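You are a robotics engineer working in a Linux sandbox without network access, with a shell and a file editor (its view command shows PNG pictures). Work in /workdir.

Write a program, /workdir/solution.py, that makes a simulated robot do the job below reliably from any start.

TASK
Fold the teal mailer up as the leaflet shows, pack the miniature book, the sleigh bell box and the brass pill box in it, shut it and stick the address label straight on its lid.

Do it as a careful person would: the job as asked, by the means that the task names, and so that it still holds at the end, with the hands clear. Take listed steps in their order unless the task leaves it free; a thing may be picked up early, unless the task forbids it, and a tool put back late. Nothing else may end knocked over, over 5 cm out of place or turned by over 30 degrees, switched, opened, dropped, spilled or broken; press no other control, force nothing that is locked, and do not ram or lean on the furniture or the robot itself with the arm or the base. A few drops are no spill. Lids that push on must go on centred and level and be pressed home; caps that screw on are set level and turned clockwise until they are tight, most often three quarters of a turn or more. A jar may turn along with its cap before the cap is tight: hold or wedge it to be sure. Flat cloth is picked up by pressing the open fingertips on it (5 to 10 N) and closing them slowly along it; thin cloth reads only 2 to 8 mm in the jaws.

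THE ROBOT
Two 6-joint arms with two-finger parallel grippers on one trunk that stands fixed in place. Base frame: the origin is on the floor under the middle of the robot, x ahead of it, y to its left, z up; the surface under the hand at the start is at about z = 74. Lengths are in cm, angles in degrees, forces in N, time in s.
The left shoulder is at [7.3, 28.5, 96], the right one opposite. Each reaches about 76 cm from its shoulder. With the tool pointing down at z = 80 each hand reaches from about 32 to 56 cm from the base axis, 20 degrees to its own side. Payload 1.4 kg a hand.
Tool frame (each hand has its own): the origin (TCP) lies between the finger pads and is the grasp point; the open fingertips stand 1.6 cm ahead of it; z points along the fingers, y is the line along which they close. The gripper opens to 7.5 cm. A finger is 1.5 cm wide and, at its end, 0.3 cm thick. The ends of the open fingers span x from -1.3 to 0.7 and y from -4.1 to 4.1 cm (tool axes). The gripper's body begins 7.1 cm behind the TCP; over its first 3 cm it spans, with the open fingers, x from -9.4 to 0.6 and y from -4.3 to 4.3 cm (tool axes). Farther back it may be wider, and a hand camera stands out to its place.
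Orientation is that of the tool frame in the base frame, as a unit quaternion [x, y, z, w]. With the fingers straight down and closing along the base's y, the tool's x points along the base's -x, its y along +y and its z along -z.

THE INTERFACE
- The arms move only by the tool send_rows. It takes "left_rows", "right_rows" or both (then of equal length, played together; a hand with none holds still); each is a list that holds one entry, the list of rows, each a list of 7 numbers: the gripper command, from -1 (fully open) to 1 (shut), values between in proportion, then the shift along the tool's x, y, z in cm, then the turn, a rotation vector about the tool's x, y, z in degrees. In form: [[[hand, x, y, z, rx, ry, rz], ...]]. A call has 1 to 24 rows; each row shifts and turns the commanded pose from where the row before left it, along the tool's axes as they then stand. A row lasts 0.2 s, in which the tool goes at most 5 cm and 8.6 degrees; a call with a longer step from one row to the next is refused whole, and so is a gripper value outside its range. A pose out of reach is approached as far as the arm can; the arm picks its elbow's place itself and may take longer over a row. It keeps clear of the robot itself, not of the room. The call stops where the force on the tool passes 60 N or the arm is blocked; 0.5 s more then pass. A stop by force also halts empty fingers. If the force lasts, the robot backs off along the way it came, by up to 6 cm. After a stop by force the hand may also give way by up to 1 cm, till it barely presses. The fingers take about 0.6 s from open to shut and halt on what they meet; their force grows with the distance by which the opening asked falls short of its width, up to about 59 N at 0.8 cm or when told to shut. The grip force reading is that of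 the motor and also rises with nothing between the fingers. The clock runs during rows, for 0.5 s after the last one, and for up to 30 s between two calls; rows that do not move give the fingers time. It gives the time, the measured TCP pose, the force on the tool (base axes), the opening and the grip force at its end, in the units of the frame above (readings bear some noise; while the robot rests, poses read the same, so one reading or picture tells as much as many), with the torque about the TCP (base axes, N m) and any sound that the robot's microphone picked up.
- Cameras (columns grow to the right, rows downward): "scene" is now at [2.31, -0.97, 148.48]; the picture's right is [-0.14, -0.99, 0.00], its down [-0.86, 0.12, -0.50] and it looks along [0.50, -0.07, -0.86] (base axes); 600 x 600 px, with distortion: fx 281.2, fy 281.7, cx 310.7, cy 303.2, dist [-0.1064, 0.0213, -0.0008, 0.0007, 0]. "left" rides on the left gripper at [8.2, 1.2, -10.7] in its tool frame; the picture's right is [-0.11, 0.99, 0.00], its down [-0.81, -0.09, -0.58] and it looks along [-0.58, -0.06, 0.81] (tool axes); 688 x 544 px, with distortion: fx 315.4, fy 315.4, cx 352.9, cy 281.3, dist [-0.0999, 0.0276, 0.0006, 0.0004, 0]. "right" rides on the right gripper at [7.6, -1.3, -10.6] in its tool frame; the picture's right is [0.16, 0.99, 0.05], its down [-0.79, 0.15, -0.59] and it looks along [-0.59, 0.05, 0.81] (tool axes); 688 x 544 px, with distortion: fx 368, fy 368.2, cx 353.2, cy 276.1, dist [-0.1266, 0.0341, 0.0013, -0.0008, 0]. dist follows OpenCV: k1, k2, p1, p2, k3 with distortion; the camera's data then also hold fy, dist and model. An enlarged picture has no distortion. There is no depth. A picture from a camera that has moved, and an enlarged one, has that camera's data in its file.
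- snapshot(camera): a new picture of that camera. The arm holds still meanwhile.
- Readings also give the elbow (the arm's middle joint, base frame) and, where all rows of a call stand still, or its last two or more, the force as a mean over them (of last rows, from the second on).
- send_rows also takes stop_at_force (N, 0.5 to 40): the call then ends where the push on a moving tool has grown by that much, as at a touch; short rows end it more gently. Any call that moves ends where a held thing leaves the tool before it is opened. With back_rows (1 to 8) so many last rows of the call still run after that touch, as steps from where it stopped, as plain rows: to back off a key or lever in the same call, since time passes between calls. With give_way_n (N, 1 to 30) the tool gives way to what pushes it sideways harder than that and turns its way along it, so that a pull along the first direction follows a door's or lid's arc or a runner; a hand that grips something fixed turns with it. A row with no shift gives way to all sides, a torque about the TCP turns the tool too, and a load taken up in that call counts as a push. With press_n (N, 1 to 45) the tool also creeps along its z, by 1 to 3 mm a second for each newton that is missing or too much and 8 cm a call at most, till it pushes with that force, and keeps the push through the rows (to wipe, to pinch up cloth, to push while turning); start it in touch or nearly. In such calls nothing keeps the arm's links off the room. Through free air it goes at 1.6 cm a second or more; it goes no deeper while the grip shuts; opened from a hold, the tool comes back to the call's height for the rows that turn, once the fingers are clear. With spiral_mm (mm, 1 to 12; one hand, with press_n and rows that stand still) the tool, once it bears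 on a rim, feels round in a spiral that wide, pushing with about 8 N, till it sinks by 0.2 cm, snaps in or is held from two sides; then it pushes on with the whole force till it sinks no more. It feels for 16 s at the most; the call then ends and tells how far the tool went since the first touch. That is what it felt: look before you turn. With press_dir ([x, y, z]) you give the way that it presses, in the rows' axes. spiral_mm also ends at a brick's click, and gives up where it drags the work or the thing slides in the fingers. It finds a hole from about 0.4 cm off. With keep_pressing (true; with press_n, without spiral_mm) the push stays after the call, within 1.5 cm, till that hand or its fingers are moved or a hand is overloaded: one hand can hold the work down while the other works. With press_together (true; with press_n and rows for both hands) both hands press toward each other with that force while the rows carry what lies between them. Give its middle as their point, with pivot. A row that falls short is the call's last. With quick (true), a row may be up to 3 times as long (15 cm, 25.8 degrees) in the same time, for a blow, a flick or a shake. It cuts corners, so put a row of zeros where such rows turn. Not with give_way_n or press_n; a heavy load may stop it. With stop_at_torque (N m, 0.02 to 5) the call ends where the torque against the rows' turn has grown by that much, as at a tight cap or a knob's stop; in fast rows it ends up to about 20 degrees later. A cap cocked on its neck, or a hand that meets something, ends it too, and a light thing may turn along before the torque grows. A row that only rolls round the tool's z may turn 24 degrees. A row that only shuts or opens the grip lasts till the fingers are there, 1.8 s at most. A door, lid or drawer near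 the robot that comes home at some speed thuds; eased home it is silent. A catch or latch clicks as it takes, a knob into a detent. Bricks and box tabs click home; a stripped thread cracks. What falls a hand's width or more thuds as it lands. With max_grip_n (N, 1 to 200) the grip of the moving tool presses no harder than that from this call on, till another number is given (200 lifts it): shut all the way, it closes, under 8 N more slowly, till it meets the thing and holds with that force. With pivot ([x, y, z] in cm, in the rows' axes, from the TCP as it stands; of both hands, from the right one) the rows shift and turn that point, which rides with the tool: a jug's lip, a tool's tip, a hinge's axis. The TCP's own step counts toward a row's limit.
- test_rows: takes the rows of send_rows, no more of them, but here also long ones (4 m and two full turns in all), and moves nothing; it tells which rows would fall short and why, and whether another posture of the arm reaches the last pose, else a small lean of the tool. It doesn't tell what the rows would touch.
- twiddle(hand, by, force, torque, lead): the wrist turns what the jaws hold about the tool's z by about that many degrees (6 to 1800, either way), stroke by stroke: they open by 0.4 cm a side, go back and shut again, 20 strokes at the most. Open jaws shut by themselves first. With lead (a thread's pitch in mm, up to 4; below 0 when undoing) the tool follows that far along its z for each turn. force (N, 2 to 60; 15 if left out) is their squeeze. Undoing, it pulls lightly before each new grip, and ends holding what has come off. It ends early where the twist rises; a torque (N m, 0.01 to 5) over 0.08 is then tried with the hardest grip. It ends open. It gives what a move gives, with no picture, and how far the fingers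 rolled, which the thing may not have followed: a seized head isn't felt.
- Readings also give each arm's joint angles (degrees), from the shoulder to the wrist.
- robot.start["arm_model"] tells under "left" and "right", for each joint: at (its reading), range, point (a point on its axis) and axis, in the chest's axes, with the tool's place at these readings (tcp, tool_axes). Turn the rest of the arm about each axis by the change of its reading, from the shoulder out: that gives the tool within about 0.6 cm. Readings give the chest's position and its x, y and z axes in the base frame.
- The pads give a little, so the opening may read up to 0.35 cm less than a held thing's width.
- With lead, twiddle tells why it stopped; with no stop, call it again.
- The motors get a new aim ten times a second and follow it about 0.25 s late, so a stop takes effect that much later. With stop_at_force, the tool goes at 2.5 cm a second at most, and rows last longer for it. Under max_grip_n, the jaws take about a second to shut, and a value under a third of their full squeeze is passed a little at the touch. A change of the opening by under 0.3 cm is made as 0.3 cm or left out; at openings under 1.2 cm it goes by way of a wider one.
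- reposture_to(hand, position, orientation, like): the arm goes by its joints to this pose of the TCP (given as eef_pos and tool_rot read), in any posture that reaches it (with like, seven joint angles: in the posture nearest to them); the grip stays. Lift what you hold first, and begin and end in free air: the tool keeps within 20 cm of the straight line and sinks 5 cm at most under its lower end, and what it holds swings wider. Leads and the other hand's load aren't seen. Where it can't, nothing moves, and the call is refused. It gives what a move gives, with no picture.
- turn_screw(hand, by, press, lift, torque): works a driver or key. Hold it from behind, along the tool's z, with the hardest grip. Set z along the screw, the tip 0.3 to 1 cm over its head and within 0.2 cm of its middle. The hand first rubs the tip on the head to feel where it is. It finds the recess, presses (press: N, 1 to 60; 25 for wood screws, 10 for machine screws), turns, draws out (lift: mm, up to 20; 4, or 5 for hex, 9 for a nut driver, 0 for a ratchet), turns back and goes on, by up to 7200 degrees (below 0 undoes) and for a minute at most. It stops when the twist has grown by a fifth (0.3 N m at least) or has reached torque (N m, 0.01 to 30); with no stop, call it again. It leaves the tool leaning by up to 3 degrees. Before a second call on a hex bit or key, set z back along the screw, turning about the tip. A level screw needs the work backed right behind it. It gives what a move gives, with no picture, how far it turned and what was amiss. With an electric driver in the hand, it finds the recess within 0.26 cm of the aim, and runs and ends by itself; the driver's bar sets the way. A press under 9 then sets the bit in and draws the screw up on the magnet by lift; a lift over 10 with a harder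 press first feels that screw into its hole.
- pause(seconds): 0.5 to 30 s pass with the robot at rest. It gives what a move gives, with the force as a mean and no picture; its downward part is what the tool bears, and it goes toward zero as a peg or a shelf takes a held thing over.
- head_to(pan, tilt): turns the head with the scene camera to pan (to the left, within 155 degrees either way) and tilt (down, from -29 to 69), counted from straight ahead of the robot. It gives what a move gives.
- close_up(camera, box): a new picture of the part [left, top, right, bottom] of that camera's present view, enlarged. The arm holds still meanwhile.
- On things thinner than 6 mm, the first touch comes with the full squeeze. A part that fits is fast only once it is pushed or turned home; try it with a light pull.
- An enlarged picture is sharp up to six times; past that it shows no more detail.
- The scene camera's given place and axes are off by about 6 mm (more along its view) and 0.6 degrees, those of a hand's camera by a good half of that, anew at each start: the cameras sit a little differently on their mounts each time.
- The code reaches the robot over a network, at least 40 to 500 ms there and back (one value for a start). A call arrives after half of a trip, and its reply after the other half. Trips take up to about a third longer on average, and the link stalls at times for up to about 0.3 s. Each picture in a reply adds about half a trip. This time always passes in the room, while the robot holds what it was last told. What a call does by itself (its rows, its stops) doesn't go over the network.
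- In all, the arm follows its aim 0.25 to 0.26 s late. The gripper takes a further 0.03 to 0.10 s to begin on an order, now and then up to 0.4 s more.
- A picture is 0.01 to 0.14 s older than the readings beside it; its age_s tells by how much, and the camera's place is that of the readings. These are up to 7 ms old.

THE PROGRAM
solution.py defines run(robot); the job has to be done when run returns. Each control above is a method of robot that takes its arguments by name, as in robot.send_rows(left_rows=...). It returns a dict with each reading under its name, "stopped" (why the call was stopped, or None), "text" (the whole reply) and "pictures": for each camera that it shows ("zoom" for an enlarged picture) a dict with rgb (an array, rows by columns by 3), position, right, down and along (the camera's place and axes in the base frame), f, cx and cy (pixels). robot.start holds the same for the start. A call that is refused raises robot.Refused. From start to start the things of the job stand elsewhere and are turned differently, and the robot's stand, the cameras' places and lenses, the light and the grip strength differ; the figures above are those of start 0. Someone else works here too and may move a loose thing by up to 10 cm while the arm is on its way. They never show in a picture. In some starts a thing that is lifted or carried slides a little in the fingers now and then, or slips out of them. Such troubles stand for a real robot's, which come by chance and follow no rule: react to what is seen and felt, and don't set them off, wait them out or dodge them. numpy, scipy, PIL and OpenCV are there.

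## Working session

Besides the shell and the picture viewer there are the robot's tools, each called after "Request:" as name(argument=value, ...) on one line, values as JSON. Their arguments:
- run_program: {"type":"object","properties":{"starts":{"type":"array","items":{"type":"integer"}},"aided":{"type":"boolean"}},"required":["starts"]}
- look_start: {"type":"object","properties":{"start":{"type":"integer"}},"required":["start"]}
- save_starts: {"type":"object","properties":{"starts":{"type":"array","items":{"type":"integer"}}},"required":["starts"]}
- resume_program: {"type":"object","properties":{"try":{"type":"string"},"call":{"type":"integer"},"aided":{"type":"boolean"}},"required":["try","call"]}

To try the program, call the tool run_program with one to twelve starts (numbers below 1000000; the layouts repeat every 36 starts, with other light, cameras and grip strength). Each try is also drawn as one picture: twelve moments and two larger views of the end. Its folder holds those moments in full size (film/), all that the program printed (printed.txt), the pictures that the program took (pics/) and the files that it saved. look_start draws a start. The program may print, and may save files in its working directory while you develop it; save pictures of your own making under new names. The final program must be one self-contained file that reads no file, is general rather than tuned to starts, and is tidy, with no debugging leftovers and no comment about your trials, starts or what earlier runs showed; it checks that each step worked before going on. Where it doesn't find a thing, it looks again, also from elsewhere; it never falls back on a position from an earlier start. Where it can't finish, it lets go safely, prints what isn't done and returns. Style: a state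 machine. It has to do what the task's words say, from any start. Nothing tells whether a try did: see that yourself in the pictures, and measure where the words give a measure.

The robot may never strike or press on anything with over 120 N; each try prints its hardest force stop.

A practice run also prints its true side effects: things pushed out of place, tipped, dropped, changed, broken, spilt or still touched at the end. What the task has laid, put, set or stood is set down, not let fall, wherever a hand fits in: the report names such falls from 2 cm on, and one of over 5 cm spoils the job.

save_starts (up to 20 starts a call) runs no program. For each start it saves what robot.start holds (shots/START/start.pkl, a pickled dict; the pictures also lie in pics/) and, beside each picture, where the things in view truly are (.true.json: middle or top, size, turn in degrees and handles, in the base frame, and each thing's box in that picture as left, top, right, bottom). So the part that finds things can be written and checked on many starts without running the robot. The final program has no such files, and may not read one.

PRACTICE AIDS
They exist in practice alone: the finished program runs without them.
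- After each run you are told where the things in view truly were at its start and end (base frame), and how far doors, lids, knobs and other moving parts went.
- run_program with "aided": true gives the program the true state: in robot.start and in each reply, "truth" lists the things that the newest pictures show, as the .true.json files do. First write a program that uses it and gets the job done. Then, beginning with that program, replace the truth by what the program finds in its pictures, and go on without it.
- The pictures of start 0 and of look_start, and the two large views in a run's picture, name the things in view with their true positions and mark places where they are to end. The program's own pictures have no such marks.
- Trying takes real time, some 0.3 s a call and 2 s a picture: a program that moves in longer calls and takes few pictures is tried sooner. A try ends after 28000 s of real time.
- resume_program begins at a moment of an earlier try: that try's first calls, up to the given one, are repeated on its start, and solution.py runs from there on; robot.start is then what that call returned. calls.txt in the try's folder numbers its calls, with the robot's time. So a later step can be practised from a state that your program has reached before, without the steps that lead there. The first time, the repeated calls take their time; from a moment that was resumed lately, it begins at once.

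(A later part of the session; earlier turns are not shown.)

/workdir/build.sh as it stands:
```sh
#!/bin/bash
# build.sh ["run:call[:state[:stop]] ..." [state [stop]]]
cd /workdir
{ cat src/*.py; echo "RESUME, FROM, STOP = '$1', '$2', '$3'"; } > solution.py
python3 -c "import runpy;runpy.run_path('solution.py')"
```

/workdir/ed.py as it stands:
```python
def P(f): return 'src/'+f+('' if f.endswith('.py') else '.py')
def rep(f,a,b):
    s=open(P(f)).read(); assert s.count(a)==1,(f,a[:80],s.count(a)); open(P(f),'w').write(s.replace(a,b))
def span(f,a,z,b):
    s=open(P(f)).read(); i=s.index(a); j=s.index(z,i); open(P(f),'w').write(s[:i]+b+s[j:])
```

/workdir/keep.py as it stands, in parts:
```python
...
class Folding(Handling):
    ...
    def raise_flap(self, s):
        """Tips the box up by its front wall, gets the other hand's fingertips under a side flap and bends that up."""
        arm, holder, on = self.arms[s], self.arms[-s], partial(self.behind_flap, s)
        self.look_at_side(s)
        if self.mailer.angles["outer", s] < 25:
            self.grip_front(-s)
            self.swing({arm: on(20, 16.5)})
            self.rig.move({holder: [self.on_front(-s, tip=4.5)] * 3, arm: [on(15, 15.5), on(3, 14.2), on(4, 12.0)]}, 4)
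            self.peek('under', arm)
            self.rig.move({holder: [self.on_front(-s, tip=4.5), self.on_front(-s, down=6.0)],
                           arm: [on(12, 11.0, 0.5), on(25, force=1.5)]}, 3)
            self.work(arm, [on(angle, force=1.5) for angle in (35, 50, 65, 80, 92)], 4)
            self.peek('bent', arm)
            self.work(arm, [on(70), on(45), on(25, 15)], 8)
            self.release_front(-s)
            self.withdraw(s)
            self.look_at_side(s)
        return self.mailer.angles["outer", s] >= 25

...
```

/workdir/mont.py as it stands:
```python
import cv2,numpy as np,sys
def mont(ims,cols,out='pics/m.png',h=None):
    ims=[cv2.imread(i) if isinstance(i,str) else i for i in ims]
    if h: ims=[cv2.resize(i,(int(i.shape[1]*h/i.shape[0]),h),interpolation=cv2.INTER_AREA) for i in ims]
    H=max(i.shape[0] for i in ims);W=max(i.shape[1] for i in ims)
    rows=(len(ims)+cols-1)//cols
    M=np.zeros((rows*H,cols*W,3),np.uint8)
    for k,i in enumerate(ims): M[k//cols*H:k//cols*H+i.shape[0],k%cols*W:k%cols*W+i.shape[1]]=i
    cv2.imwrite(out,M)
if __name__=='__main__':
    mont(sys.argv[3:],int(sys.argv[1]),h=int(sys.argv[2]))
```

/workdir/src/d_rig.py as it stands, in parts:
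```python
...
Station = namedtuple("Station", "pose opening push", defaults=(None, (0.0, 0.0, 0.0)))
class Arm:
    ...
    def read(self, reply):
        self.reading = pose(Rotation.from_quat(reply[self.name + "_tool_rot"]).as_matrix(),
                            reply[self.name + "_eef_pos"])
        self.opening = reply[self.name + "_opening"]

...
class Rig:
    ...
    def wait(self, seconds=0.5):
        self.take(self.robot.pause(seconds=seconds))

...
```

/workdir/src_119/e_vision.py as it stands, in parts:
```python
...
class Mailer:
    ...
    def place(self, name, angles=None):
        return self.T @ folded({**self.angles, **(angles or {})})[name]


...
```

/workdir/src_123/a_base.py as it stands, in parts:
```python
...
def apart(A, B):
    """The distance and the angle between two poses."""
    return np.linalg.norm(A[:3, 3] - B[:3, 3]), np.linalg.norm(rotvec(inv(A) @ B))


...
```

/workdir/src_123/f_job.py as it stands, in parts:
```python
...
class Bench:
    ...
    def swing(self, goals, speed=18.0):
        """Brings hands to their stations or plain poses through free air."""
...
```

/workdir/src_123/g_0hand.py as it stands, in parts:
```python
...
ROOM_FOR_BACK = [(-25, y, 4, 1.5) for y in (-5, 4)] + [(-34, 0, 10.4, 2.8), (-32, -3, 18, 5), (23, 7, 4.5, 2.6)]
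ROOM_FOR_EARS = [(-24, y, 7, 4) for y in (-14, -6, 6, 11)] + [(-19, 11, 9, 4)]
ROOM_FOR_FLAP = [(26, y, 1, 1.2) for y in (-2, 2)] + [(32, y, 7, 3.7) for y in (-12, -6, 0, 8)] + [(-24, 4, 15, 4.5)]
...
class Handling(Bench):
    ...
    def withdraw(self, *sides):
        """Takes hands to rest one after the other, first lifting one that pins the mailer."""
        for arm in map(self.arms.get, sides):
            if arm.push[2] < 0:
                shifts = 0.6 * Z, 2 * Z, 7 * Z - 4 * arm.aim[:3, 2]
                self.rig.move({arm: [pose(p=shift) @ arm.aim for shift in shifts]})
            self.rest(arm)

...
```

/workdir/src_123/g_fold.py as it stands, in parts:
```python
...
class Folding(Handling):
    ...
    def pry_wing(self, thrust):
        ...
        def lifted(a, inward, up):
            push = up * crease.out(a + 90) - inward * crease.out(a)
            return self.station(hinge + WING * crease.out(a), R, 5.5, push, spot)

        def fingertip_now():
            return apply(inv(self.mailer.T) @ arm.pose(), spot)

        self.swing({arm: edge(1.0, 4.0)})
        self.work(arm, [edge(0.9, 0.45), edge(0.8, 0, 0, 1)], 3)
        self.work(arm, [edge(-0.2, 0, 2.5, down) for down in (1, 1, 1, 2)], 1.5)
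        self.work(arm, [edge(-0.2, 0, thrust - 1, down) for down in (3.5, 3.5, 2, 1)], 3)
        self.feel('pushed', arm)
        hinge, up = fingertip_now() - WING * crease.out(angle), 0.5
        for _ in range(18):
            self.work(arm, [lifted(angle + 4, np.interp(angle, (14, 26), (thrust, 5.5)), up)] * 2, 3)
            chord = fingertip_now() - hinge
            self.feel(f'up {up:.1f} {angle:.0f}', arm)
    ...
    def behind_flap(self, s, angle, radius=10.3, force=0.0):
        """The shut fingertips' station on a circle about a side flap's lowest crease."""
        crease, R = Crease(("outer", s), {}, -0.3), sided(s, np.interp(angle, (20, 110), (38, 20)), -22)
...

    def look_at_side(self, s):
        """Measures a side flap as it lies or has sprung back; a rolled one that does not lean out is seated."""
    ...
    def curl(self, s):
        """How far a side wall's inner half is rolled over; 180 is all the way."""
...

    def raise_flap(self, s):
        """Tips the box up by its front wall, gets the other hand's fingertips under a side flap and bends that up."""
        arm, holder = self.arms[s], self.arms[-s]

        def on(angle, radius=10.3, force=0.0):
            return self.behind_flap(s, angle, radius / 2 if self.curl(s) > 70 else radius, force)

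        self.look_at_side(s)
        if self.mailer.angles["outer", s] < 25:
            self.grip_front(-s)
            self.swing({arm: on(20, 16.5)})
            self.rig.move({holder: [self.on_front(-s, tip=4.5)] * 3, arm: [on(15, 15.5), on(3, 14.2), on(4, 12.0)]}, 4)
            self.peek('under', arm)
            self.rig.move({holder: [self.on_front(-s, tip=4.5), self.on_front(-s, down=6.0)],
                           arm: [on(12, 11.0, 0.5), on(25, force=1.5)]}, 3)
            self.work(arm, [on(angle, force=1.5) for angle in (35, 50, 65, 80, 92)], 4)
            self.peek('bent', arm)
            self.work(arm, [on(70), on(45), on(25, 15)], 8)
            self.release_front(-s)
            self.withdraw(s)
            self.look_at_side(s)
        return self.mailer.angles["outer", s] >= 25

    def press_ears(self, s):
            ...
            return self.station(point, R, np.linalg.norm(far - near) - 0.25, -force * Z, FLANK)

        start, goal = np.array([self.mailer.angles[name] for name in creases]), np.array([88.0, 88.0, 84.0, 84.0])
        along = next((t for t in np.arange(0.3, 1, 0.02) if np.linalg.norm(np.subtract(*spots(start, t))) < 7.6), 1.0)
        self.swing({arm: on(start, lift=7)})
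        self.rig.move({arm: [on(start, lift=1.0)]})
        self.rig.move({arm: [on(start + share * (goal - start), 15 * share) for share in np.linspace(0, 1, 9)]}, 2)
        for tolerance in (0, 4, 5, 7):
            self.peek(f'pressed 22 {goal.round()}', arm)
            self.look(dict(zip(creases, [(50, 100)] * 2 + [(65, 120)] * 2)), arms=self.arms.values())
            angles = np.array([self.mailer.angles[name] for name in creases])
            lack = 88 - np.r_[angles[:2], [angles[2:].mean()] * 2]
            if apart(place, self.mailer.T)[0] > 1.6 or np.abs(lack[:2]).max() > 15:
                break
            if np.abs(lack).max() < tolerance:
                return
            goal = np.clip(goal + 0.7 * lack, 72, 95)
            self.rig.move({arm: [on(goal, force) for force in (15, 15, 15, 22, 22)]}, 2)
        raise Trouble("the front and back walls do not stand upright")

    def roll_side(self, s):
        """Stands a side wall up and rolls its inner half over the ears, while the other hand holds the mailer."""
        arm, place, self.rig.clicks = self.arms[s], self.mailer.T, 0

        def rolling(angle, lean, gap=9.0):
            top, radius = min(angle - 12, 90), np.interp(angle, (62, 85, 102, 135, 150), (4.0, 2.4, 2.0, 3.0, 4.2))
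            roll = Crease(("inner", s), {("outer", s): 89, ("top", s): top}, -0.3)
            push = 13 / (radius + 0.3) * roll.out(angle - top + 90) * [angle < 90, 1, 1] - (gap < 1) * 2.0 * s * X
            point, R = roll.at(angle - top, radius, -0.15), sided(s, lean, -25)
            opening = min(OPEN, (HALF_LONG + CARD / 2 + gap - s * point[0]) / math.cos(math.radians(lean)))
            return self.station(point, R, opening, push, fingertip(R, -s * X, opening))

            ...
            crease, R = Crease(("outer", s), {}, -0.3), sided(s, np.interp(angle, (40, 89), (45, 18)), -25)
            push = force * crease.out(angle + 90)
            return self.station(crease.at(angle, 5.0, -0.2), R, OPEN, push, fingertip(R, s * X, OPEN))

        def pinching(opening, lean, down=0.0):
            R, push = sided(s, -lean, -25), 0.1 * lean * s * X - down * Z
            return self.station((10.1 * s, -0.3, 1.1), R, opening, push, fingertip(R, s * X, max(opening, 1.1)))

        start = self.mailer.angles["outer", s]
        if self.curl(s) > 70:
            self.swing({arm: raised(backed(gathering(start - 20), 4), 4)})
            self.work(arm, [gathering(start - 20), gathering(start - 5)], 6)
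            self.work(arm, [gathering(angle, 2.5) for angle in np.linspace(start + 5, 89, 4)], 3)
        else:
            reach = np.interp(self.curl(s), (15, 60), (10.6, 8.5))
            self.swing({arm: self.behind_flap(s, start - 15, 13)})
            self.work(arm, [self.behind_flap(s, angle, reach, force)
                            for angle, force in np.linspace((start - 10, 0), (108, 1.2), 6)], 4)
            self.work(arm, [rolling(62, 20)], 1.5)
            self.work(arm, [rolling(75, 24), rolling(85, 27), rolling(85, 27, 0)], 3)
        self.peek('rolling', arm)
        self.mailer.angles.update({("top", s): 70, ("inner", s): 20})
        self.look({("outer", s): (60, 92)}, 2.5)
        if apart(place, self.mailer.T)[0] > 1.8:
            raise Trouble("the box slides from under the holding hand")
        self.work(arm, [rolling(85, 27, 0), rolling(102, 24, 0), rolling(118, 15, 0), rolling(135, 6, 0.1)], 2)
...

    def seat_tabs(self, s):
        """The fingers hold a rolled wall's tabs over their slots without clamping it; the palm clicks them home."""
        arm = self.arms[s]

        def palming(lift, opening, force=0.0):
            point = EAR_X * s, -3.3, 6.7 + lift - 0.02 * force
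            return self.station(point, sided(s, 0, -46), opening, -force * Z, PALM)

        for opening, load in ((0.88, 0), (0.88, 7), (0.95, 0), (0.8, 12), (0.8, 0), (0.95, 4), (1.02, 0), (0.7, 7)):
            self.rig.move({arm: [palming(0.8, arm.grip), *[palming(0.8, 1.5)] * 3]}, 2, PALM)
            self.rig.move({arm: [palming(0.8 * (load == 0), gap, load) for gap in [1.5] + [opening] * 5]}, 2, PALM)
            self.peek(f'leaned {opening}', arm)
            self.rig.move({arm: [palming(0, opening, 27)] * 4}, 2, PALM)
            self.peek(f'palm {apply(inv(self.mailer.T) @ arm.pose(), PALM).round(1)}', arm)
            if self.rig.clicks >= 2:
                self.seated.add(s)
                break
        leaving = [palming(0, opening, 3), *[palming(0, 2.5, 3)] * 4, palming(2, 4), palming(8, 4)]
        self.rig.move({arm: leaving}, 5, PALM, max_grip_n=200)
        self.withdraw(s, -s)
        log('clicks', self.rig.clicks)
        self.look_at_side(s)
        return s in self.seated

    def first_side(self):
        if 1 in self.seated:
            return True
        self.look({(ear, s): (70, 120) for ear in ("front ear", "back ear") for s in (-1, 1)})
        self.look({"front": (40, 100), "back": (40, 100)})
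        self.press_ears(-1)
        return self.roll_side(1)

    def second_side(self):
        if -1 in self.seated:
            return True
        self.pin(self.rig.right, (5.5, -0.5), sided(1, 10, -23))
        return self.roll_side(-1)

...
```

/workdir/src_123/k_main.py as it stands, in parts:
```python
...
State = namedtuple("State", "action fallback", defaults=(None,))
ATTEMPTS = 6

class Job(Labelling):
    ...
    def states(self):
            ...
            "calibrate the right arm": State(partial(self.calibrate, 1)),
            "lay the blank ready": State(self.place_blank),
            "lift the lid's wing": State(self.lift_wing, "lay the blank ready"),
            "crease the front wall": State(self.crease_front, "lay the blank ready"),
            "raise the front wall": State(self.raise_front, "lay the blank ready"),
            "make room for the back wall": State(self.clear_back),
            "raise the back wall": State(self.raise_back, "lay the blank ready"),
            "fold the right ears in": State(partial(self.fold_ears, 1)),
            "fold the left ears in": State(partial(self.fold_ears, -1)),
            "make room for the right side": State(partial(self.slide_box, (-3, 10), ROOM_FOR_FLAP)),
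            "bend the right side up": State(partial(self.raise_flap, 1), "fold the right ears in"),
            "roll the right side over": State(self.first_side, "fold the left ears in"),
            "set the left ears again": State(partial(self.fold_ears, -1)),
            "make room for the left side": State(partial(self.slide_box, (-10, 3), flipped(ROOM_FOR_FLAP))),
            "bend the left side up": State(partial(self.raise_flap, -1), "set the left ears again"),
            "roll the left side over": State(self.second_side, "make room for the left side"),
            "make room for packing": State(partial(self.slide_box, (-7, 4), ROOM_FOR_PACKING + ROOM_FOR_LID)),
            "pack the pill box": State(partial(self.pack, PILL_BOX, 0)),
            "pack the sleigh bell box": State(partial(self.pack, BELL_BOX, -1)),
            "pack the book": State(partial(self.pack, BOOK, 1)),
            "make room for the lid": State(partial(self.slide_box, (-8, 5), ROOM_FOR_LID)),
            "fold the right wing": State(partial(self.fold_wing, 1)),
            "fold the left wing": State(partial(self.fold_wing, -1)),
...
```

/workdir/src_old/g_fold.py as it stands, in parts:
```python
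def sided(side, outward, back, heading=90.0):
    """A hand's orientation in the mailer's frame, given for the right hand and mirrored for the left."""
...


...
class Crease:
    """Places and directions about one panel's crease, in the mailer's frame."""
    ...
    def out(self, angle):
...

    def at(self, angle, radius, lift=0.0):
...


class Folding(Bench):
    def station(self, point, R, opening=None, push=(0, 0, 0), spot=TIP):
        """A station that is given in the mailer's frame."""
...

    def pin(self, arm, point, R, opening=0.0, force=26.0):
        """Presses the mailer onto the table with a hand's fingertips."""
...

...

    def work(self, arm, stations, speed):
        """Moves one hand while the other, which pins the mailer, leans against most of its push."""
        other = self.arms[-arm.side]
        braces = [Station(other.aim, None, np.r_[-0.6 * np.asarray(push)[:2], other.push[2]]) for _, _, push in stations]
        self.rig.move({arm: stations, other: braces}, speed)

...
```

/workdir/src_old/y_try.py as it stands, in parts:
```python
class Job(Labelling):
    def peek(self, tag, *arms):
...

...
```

View /workdir/pics/m.png

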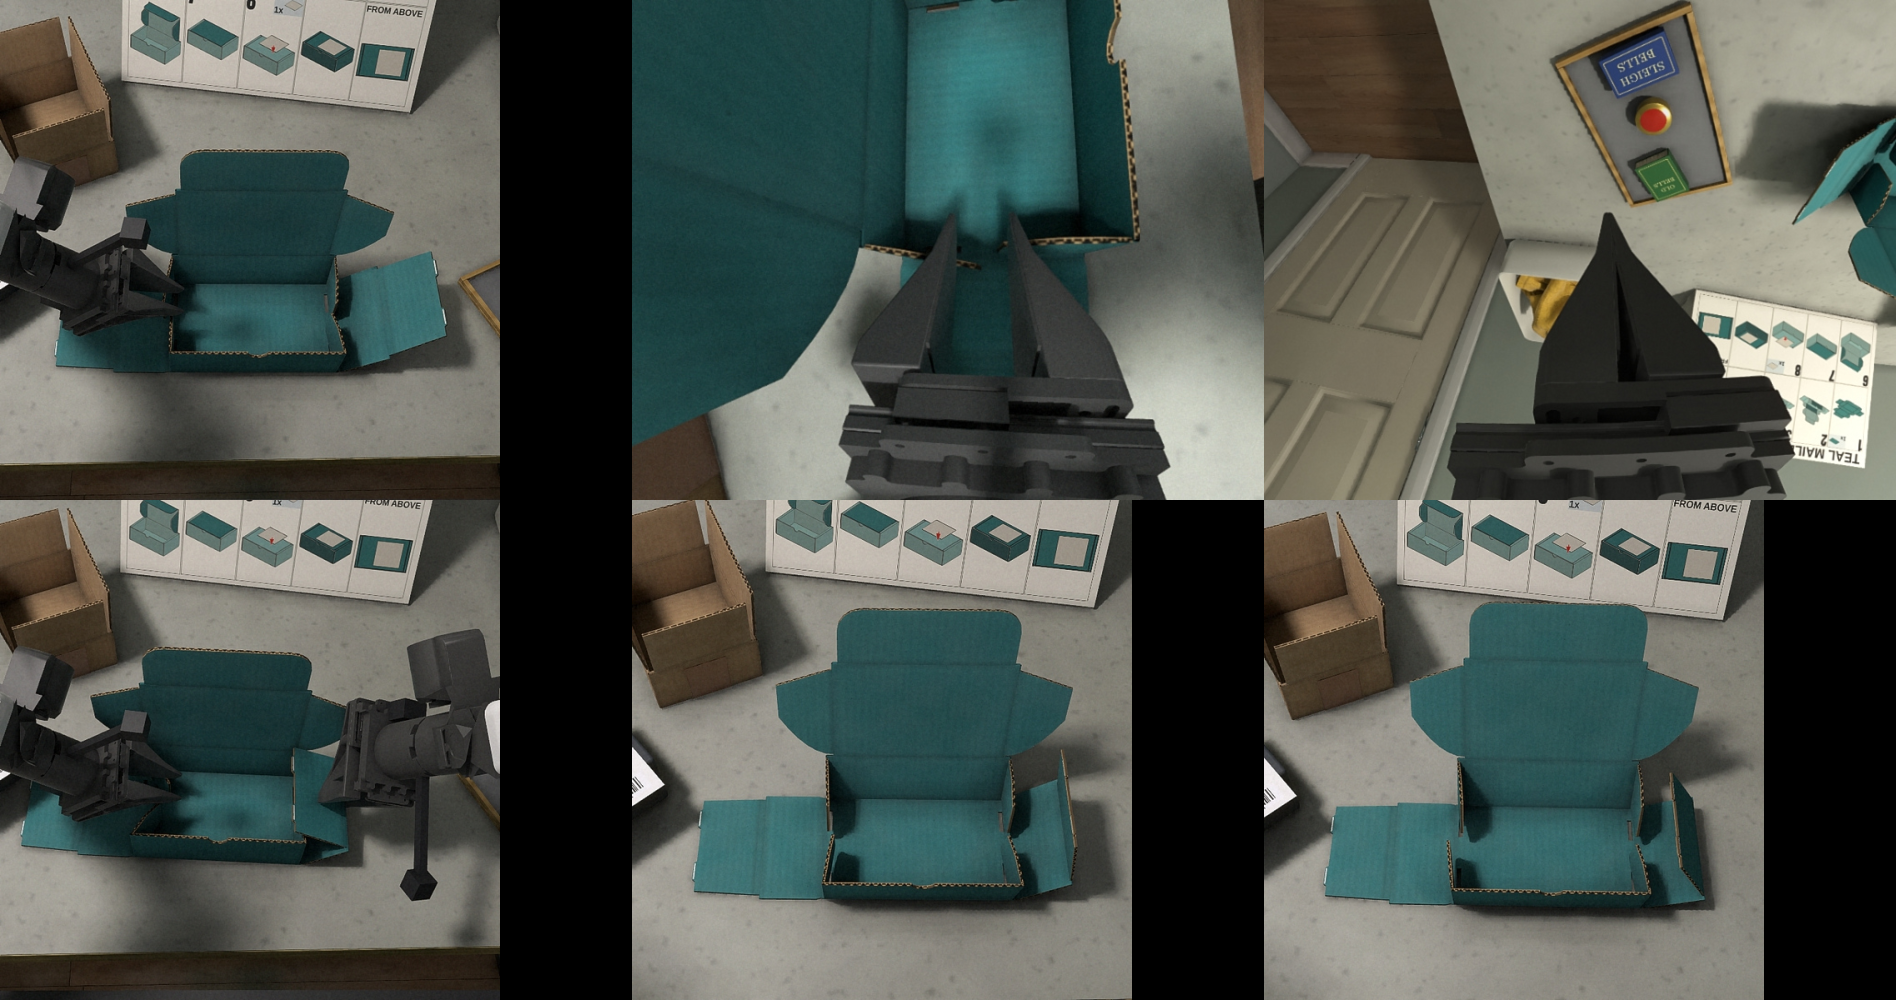

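```bash
cd /workdir && grep -E 'STATE roll|pressed|rolling|\] 135|\] low|TROUBLE|side \(' runs/123_start137/log.txt | sed -E 's/ +/ /g; s/\[ /[/g; s/pressed 22//' | cut -c1-170; for s in 33 179 138; do echo == $s; grep -E 'STATE roll|pressed|rolling|\] 135|TROUBLE' runs/123_start$s/log.txt | sed -E 's/ +/ /g; s/\[ /[/g; s/pressed 22//' | cut -c1-170; done; python3 mont.py 3 480 $(grep pressed runs/123_start137/log.txt | head -3 | sed -E 's/^\[([0-9]+)\].*/\1/' | while read n; do echo runs/123_start137/p$((n+2))_l.jpg; done) $(grep pressed runs/123_start137/log.txt | head -3 | sed -E 's/^\[([0-9]+)\].*/runs\/123_start137\/p\1_s.jpg/')
```

```text
[263] side (0, 0, 0) 49.43
[279] side (39, 0, 0) 45.42
[280] STATE roll the right side over 
[286]  [88. 88. 84. 84.] front=82 back=76 FEr=99 @41.2,0.0,-98 | [-8.4 -0.1 5.7] [1.5 0.4 -14.9] 3.74
[291]  [92. 95. 80. 80.] front=86 back=82 @40.7,0.6,-103 | [-8.6 -0.3 5.3] [0.5 0.4 -22.5] 2.7
[296]  [94. 95. 76. 76.] back=81 @40.0,1.1,-108 | [-8.6 -0.4 5.2] [-0.7 0.1 -22.2] 2.7
[299] TROUBLE ['first_side:1741', 'press_ears:1655'] the front and back walls do not stand upright
[317] side (36, 3, 3) 49.2
[318] STATE roll the right side over 1
[324]  [88. 88. 84. 84.] back=80 @39.6,0.2,-92 | [-8.3 -0.2 5.7] [1.2 0.4 -14.3] 4.44
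[329]  [89. 92. 82. 82.] back=85 @39.5,0.3,-93 | [-8.4 -0.4 5.5] [0.4 0.4 -22. ] 4.03
[337] rolling Or=82 Ir=10 FEr=99 BEr=101 Wr=3 @39.5,0.4,-93 | [8.6 -0.5 5.8] [-1.2 -0.7 -2.1] 3.48
[340] 135 Ir=16 FEr=105 BEr=118 Wr=3 @40.0,0.8,-90 | [7.5 0.3 5.8] [-2.9 3.1 -9.8] 3.02
[342] low FEl=106 BEl=123 Wl=-6 Ir=17 FEr=113 BEr=118 Wr=3 @42.0,2.7,-76 | [5.6 3.5 5.5] [-1.5 3.9 -17.1] 3.6
[348] TROUBLE ['first_side:1742', 'roll_side:1706'] a side wall does not roll over
[370] side (54, 45, 45) 69.68
[371] STATE roll the right side over 2
[377]  [88. 88. 84. 84.] back=81 FEl=98 @41.2,2.2,-95 | [-8.3 -0.1 5.8] [0.3 -0.2 -14.7] 4.47
[382]  [89. 92. 80. 80.] back=85 @40.5,2.8,-100 | [-8.5 -0.2 5.5] [-0.1 0.1 -21.7] 4.06
[385] TROUBLE ['first_side:1741', 'press_ears:1655'] the front and back walls do not stand upright
[406] side (54, 45, 45) 69.93
[407] STATE roll the right side over 3
[413]  [88. 88. 84. 84.] front=85 back=80 @39.6,2.5,-94 | [-8.5 -0.1 5.8] [2.2 0.3 -14.9] 4.58
[418]  [91. 93. 81. 81.] back=86 @39.1,2.8,-97 | [-8.5 -0.3 5.4] [0.8 0.6 -22.1] 3.77
[423]  [92. 94. 78. 78.] back=86 @38.6,3.1,-101 | [-8.6 -0.4 5.4] [0.2 0.4 -22.2] 3.8
[426] TROUBLE ['first_side:1741', 'press_ears:1655'] the front and back walls do not stand upright
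[447] side (54, 45, 45) 69.96
[448] STATE roll the right side over 3
[454]  [88. 88. 84. 84.] front=84 back=80 @39.5,2.6,-93 | [-8.3 -0.1 5.8] [1.1 0.5 -14.7] 4.78
[459]  [91. 93. 83. 83.] back=86 @39.4,2.6,-94 | [-8.5 -0.3 5.4] [1.6 0.7 -22.1] 3.71
[466] rolling Tr=59 Ir=32 Wr=3 @39.4,2.6,-94 | [6. -0.3 6.7] [-2.1 0.2 -0.8] 7.48
[469] 135 Ir=46 @39.3,2.8,-95 | [7.9 -0.8 4.1] [-0.2 0.7 -1.2] 3.1
[471] low Tr=97 Ir=62 @39.3,2.8,-95 | [8.1 -0.5 0.9] [0.9 0.3 -1.7] 3.42
[484] side (12, 0, 0) -15.05
[531] side (0, 0, 0) 49.67
[546] side (39, 0, 0) 44.9
[547] STATE roll the left side over 
[560] rolling Ol=77 Il=18 FEl=98 Tr=83 @41.5,-8.7,-87 | [-9.2 -0.5 5.6] [3. 0.4 -4. ] 3.6
[561] TROUBLE ['second_side:1748', 'roll_side:1694'] the box slides from under the holding hand
[569] side (51, 27, 27) 84.97
[570] STATE roll the left side over 1
[583] rolling Ol=76 Tl=75 Il=38 FEl=99 BEl=99 Tr=83 @41.9,-8.4,-84 | [-9.5 -0.6 5.5] [3.6 0.7 -4.8] 3.57
[586] 135 Il=50 FEl=98 Tr=83 @41.9,-8.5,-84 | [-8.2 -1. 4.1] [1.2 1.2 -2.5] 2.99
[588] low Tl=98 Il=59 Tr=83 @41.9,-8.5,-84 | [-8.3 -0.4 0.9] [-0.7 0.4 -1.8] 3.62
[605] side (0, 3, 3) -17.15
[633] TROUBLE ['pack:1892', 'pick:1854'] the pill box is not in the fingers
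[788] lowered lid=68 tuck=48 Wl=92 Wr=94 @42.6,-5.7,-91 | [-5.7 -2.5 10. ] [-0.1 -0.7 -2.1] 0.0
== 33
[315] STATE roll the right side over 
[321]  [88. 88. 84. 84.] front=83 back=77 @41.1,0.0,-92 | [-8.2 -0.4 5.6] [0.3 0.1 -14. ] 3.64
[326]  [92. 95. 81. 81.] back=84 @41.1,0.0,-92 tilt1 | [-8.3 -0.5 5.1] [-0.8 -0. -21.5] 2.69
[334] rolling BEl=83 Or=82 Ir=14 BEr=101 Wr=3 @41.1,0.0,-92 | [8.8 -0.3 5.7] [-1.3 -0.8 -2. ] 3.6
[337] 135 BEl=82 Tr=65 Ir=47 FEr=101 BEr=114 Wr=3 @41.1,0.0,-92 | [8.2 -0.1 5.7] [-3.6 3.4 -10.8] 3.08
[384] STATE roll the left side over 
[397] rolling Ol=78 Tl=76 Il=37 Tr=81 Ir=98 @42.0,-10.7,-90 | [-9. -0.6 5.4] [1.9 -0.4 -2.8] 3.53
[400] 135 Tl=71 Il=68 Tr=81 Ir=98 @42.0,-10.7,-90 | [-8.1 -0.8 4.2] [0.7 -0.2 -1.9] 3.11
== 179
[313] STATE roll the right side over 
[319]  [88. 88. 84. 84.] front=81 back=77 @40.4,5.3,-90 | [-8.3 -0.3 5.7] [1.8 0.9 -15. ] 3.81
[324]  [93. 95. 83. 83.] back=83 @40.4,5.3,-90 | [-8.5 -0.3 5.1] [2.1 1.1 -22.7] 2.55
[332] rolling Or=82 Tr=68 Ir=46 FEr=100 @40.3,5.3,-91 | [9. -0.5 5.6] [-2.1 -0.5 -2.6] 3.47
[335] 135 Tr=76 Ir=56 FEr=98 @40.2,5.3,-91 | [8.3 -0.4 4.8] [-2.2 0.9 -5.2] 2.96
[405] STATE roll the left side over 
[418] rolling Ol=81 Tl=42 Il=75 FEl=98 @39.9,-2.6,-91 | [-9.5 0.1 5.6] [0.7 0.2 -0.8] 3.4
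[421] 135 Tl=58 Il=78 @39.8,-2.6,-90 | [-8.1 -0.7 4.4] [1.3 0.8 -3.5] 3.09
== 138
[323] STATE roll the right side over 
[329]  [88. 88. 84. 84.] front=81 back=79 @43.3,12.6,-88 | [-8.2 -0.2 5.7] [0.7 0.6 -14.4] 4.0
[334]  [93. 94. 82. 82.] back=84 @43.3,12.6,-88 tilt1 | [-8.4 -0.3 5.2] [0.8 0.9 -21.9] 3.04
[342] rolling Or=78 Ir=11 BEr=98 Wr=4 @43.3,12.6,-88 | [8.6 -0.2 5.8] [-0.8 -1. -2.8] 3.54
[345] 135 Tr=77 Ir=29 BEr=124 Wr=-5 @43.3,12.6,-88 | [7.6 -0.3 5.7] [-1.4 2.7 -6.9] 3.31
[461] STATE roll the right side over 1
[467]  [88. 88. 84. 84.] front=83 back=79 @43.6,13.4,-90 | [-7.9 -0.2 5.7] [-0.9 -0.6 -13. ] 4.23
[472]  [92. 94. 82. 82.] back=84 @43.6,13.4,-90 tilt1 | [-8.3 -0.4 5.3] [-0. 0.2 -21.3] 3.29
[479] rolling Tr=49 Ir=64 Wr=-4 @43.6,13.4,-90 | [5.8 -0.7 7. ] [-2.1 0.4 -1.2] 7.45
[482] 135 Tr=63 Ir=82 @43.6,13.4,-90 | [8.1 -1.1 3.8] [-0.8 0.5 -1.2] 3.15
[530] STATE roll the left side over 
[543] rolling Ol=73 Tl=44 Il=74 BEl=102 Tr=82 Ir=98 @42.5,1.7,-88 | [-9.2 -0.2 5.6] [2.2 -1.1 -2.1] 3.7
[546] 135 Tl=46 Tr=82 Ir=98 @42.5,1.7,-88 | [-8.1 -0.1 4.6] [1.3 -0.4 -3. ] 2.92
[675] TROUBLE ['pack:1892', 'pick:1854'] the book is not in the fingers
```

View /workdir/pics/m.png

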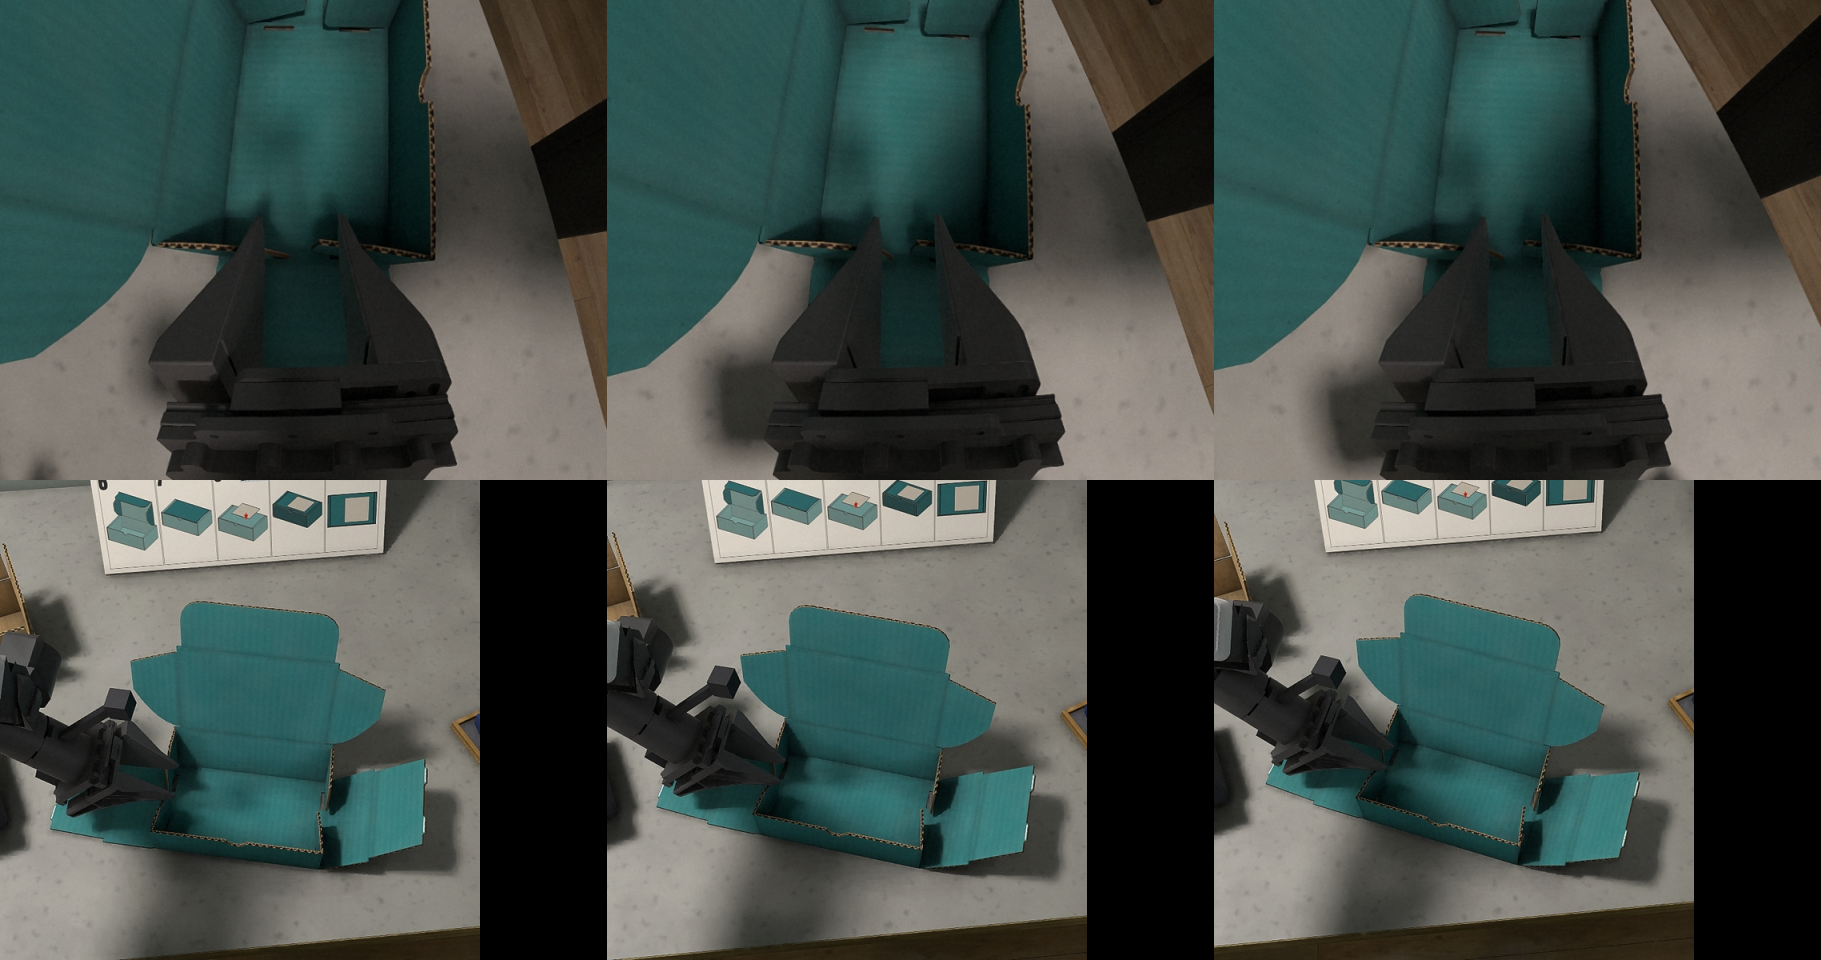

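```bash
cd /workdir && python3 fr.py 123; grep -h '\] side (' runs/12[1-3]*/log.txt | sed -E 's/.*side //' | grep -vE '^\((0|3[369]|42), [036], ' | tr '\n' ';'; grep -n "HALF_LONG\b.*=\|EAR_X.*=" src/c_model.py | head; sed -n '/^PANELS/,/^NAMES/p' src/c_model.py | head -30
```

```text
123_137/0 f87 b81 r0,0 n3 p0 cd upright; 123_165/0 f87 b82 r0,0 n4 p2 c2; 123_133/0 f85 b83 r0,0 n3 p1 c2; 123_179/0 f86 b83 r0,0 n2 p1 c2; 123_12/0 f84 b85 r0,0 n3 p3 c2; 123_161/0 f86 b84 r0,0 n2 p2 c2; 123_147/0 f85 b84 r0,0 n2 p2 c2; 123_33/0 f86 b84 r0,0 n2 p1 c2; 123_138/0 f86 b84 r0,0 n2 p8 c0; 123_138/1 f86 b84 r0,0 n2 p1 c2; 123_171/2 f86 b84 r0,0 n2 p0 croll over; 123_137/1 f87 b85 r0,0 n2 p0 croll over; 123_158/0 f87 b85 r0,0 n2 p1 c2; 123_137/2 f87 b85 r0,0 n2 p0 cd upright; 123_150/0 f86 b85 r0,0 n2 p2 c2; 123_171/0 f85 b88 r0,0 n3 p0 cding hand; 123_137/3 f87 b86 r0,0 n2 p1 c2; 123_171/3 f87 b86 r0,0 n2 p0 croll over; 123_137/3 f87 b86 r0,0 n3 p0 cd upright; 123_171/3 f87 b86 r0,0 n2 p0 croll over; 123_171/3 f88 b86 r0,0 n2 p0 croll over; 123_171/1 f86 b86 r0,0 n2 p0 croll over
(30, 36, 36) -16.45;(6, 0, 0) -15.05;(54, 45, 45) 69.68;(54, 45, 45) 69.93;(54, 45, 45) 69.96;(12, 0, 0) -15.05;(51, 27, 27) 84.97;(54, 57, 57) 47.53;(45, 57, 57) 71.12;(6, 0, 0) -15.4;(3, 0, 0) -14.35;(42, 30, 30) 26.18;(39, 42, 42) 42.3;(36, 54, 54) 40.76;(30, 51, 51) 35.62;(30, 51, 51) 36.72;(42, 57, 57) -16.86;7:HALF_LONG, HALF_WIDE, HIGH = 9.82, 5.9, 6.31
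8:EAR_X, WING_X, WING, ROLL = 9.49, 8.72, 5.33, 0.67
PANELS = cut_pattern()
SLOTS = [mirrored([(8.88, 1.86), (9.36, 1.86), (9.36, 4.33), (8.88, 4.33)], sx, sy)
         for sx in (-1, 1) for sy in (-1, 1)]


def folded(angles):
    """For each panel, the motion that takes it from the flat blank to its folded place."""
    places = {}
    for name, (parent, crease, outward, _) in PANELS.items():
        places[name] = np.eye(4) if parent is None else places[parent] @ about(
            np.array([*crease, CARD / 2]), (outward[1], -outward[0], 0), angles.get(name, 0.0))
    return places


# ---- Pictures --------------------------------------------------------------------------------------------------------

class Picture:
    """A picture with its camera's lens and pose."""

    def __init__(self, data):
        self.rgb = np.asarray(data["rgb"])
        axes = Rotation.from_matrix(np.array([data["right"], data["down"], data["along"]]).T).as_matrix()
        self.T = pose(axes, data["position"])
        self.focal = np.array([data["f"], data.get("fy", data["f"])])
        self.centre = np.array([data["cx"], data["cy"]])
        self.dist = np.array(data.get("dist", np.zeros(5)), float)
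        self.hidden = np.zeros(self.rgb.shape[:2], np.uint8)

    def hide(self, solids):
        """Marks the pixels that convex solids cover, each given by its corners."""
```

```bash
cd /workdir && cat > e.py <<'E'
from ed import *
rep('g_fold','''    def raise_flap(self, s):
''','''    def spread_flap(self, s):
        """Unrolls a side flap that has curled up outside the ears, and presses it flat."""
        arm, crease, R = self.arms[s], Crease(("top", s), {}, 0.0), sided(s, 0, -22)
        self.pin(self.arms[-s], (-5 * s, -1), sided(-s, 15, -25), 4.0)
        self.swing({arm: self.station((6.5 * s, 0, 14), R, 0.0)})
        self.work(arm, [self.station((x * s, 0, z), R) for x, z in ((6.5, 5.8), (10, 5.6), (13.5, 4.8))], 5)
        self.peek('hooked', arm)
        self.work(arm, [self.station(crease.at(a, 4.5), R, push=-3 * crease.out(a + 90)) for a in (90, 60, 30, 3)], 3)
        self.peek('spread', arm)
        self.rig.wait(5)
        self.withdraw(s, -s)
        self.look_at_side(s)

    def raise_flap(self, s):
''')
rep('g_fold','''        arm, holder = self.arms[s], self.arms[-s]

        def on(angle, radius=10.3, force=0.0):
            return self.behind_flap(s, angle, radius / 2 if self.curl(s) > 70 else radius, force)

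        self.look_at_side(s)
        if self.mailer.angles["outer", s] < 25:
''','''        arm, holder, on = self.arms[s], self.arms[-s], partial(self.behind_flap, s)
        self.look_at_side(s)
        if self.curl(s) > 50 and self.mailer.angles["outer", s] < 44:
            self.spread_flap(s)
        if self.mailer.angles["outer", s] < 25:
''')
rep('g_fold','''            lack = 88 - np.r_[angles[:2], [angles[2:].mean()] * 2]
            if apart(place, self.mailer.T)[0] > 1.6 or np.abs(lack[:2]).max() > 15:
                break
            if np.abs(lack).max() < tolerance:
                return
            goal = np.clip(goal + 0.7 * lack, 72, 95)
''','''            lack = 88 - np.r_[angles[:2], [angles[2:].mean()] * 2]
            if apart(place, self.mailer.T)[0] > 2.2 or np.abs(lack[:2]).max() > 15:
                break
            if np.abs(lack).max() < tolerance:
                return
            # The box turns along with the hand, so the hand goes by the box's first place.
            goal, self.mailer.T = np.clip(goal + (0.85, 0.85, 0.7, 0.7) * lack, 72, 99), place
''')
rep('g_fold','''    def roll_side(self, s):
        """Stands a side wall up and rolls its inner half over the ears, while the other hand holds the mailer."""
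        arm, place, self.rig.clicks = self.arms[s], self.mailer.T, 0
''','''    def roll_side(self, s, brace):
        """Stands a side wall up and rolls its inner half over the ears, while the other hand holds the mailer."""
        arm, place, self.rig.clicks = self.arms[s], self.mailer.T, 0
        work = partial(self.work, arm, brace=brace)
''')
s=open('src/g_fold.py').read(); i=s.index('        start = self.mailer.angles["outer", s]\n'); j=s.index('    def seat_tabs')
b=s[i:j].replace('self.work(arm, ','work(').replace('''                            for angle, force in np.linspace((start - 10''','''                  for angle, force in np.linspace((start - 10''')
open('src/g_fold.py','w').write(s[:i]+b+s[j:])
rep('g_fold','self.roll_side(1)','self.roll_side(1, brace=0.0)')
rep('g_fold','self.roll_side(-1)','self.roll_side(-1, brace=0.5)')
rep('g_0hand','''    def work(self, arm, stations, speed):
        """Moves one hand while the other, which pins the mailer, leans against half of its push."""
        other = self.arms[-arm.side]
        braces = [Station(other.aim, None, (-x / 2, -y / 2, other.push[2])) for _, _, (x, y, _) in stations]''','''    def work(self, arm, stations, speed, brace=0.5):
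        """Moves one hand while the other, which pins the mailer, leans against a share of its push."""
        other = self.arms[-arm.side]
        braces = [Station(other.aim, None, (-brace * x, -brace * y, other.push[2])) for _, _, (x, y, _) in stations]''')
rep('g_0hand','[(-19, 11, 9, 4)]','[(-19, 11, 9, 4), (-27, 12, 14, 4)]')
rep('k_main','''            "fold the left ears in": State(partial(self.fold_ears, -1)),
            "make room for the right side": State(partial(self.slide_box, (-3, 10), ROOM_FOR_FLAP)),
            "bend the right side up": State(partial(self.raise_flap, 1), "fold the right ears in"),
            "roll the right side over": State(self.first_side, "fold the left ears in"),
''','''            "make room for the right side": State(partial(self.slide_box, (-3, 10), ROOM_FOR_FLAP)),
            "bend the right side up": State(partial(self.raise_flap, 1), "fold the right ears in"),
            "fold the left ears in": State(partial(self.fold_ears, -1)),
            "make room for the first roll": State(partial(self.slide_box, (-3, 10), ROOM_FOR_FLAP)),
            "roll the right side over": State(self.first_side, "bend the right side up"),
''')
rep('k_main','ATTEMPTS = 6','ATTEMPTS = 8')
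E
python3 e.py; ./build.sh; sed -n '/def roll_side/,/def seat_tabs/p' src/g_fold.py | sed -n '21,45p'; python3 mont.py 1 700 shots/15/pics/000_scene.png; ls shots/15/pics pics | head -30
```

```text
            return self.station((10.1 * s, -0.3, 1.1), R, opening, push, fingertip(R, s * X, max(opening, 1.1)))

        start = self.mailer.angles["outer", s]
        if self.curl(s) > 70:
            self.swing({arm: raised(backed(gathering(start - 20), 4), 4)})
            work([gathering(start - 20), gathering(start - 5)], 6)
            work([gathering(angle, 2.5) for angle in np.linspace(start + 5, 89, 4)], 3)
        else:
            reach = np.interp(self.curl(s), (15, 60), (10.6, 8.5))
            self.swing({arm: self.behind_flap(s, start - 15, 13)})
            work([self.behind_flap(s, angle, reach, force)
                  for angle, force in np.linspace((start - 10, 0), (108, 1.2), 6)], 4)
            work([rolling(62, 20)], 1.5)
            work([rolling(75, 24), rolling(85, 27), rolling(85, 27, 0)], 3)
        self.peek('rolling', arm)
        self.mailer.angles.update({("top", s): 70, ("inner", s): 20})
        self.look({("outer", s): (60, 92)}, 2.5)
        if apart(place, self.mailer.T)[0] > 1.8:
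            raise Trouble("the box slides from under the holding hand")
        work([rolling(85, 27, 0), rolling(102, 24, 0), rolling(118, 15, 0), rolling(135, 6, 0.1)], 2)
        self.peek('135', arm)
        work([rolling(150, 1, 0.2), *[pinching(3.6, 2, 2.5)] * 3], 2)
        self.peek('low', arm)
        rocking = [pinching(0.0, lean, 1) for lean in np.repeat([2, -5, 2], [6, 2, 4])]
        for force in (22, 36, 60):
pics:
m.png
m2.png

shots/15/pics:
000_left.json
000_left.png
000_left.true.json
000_right.json
000_right.png
000_right.true.json
000_scene.json
000_scene.png
000_scene.true.json
```

```bash
cd /workdir && ls runs | head -5; ls runs/001*/pics runs/002*/pics 2>/dev/null | head -20; python3 - <<'E'
import cv2
i=cv2.imread('runs/123_start133/p008_s.jpg')[112:235,160:325]
cv2.imwrite('pics/m.png',cv2.resize(i,None,fx=5,fy=5,interpolation=cv2.INTER_CUBIC))
E
```

```text
002_start2
004_start3
005_start3
005_start39
005_start75
runs/002_start2/pics:
000_left.json
000_left.png
000_right.json
000_right.png
000_scene.json
000_scene.png
003_zoom.json
003_zoom.png
004_zoom.json
004_zoom.png
005_zoom.json
005_zoom.png
006_zoom.json
006_zoom.png
007_zoom.json
007_zoom.png
008_zoom.json
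008_zoom.png
009_zoom.json
```

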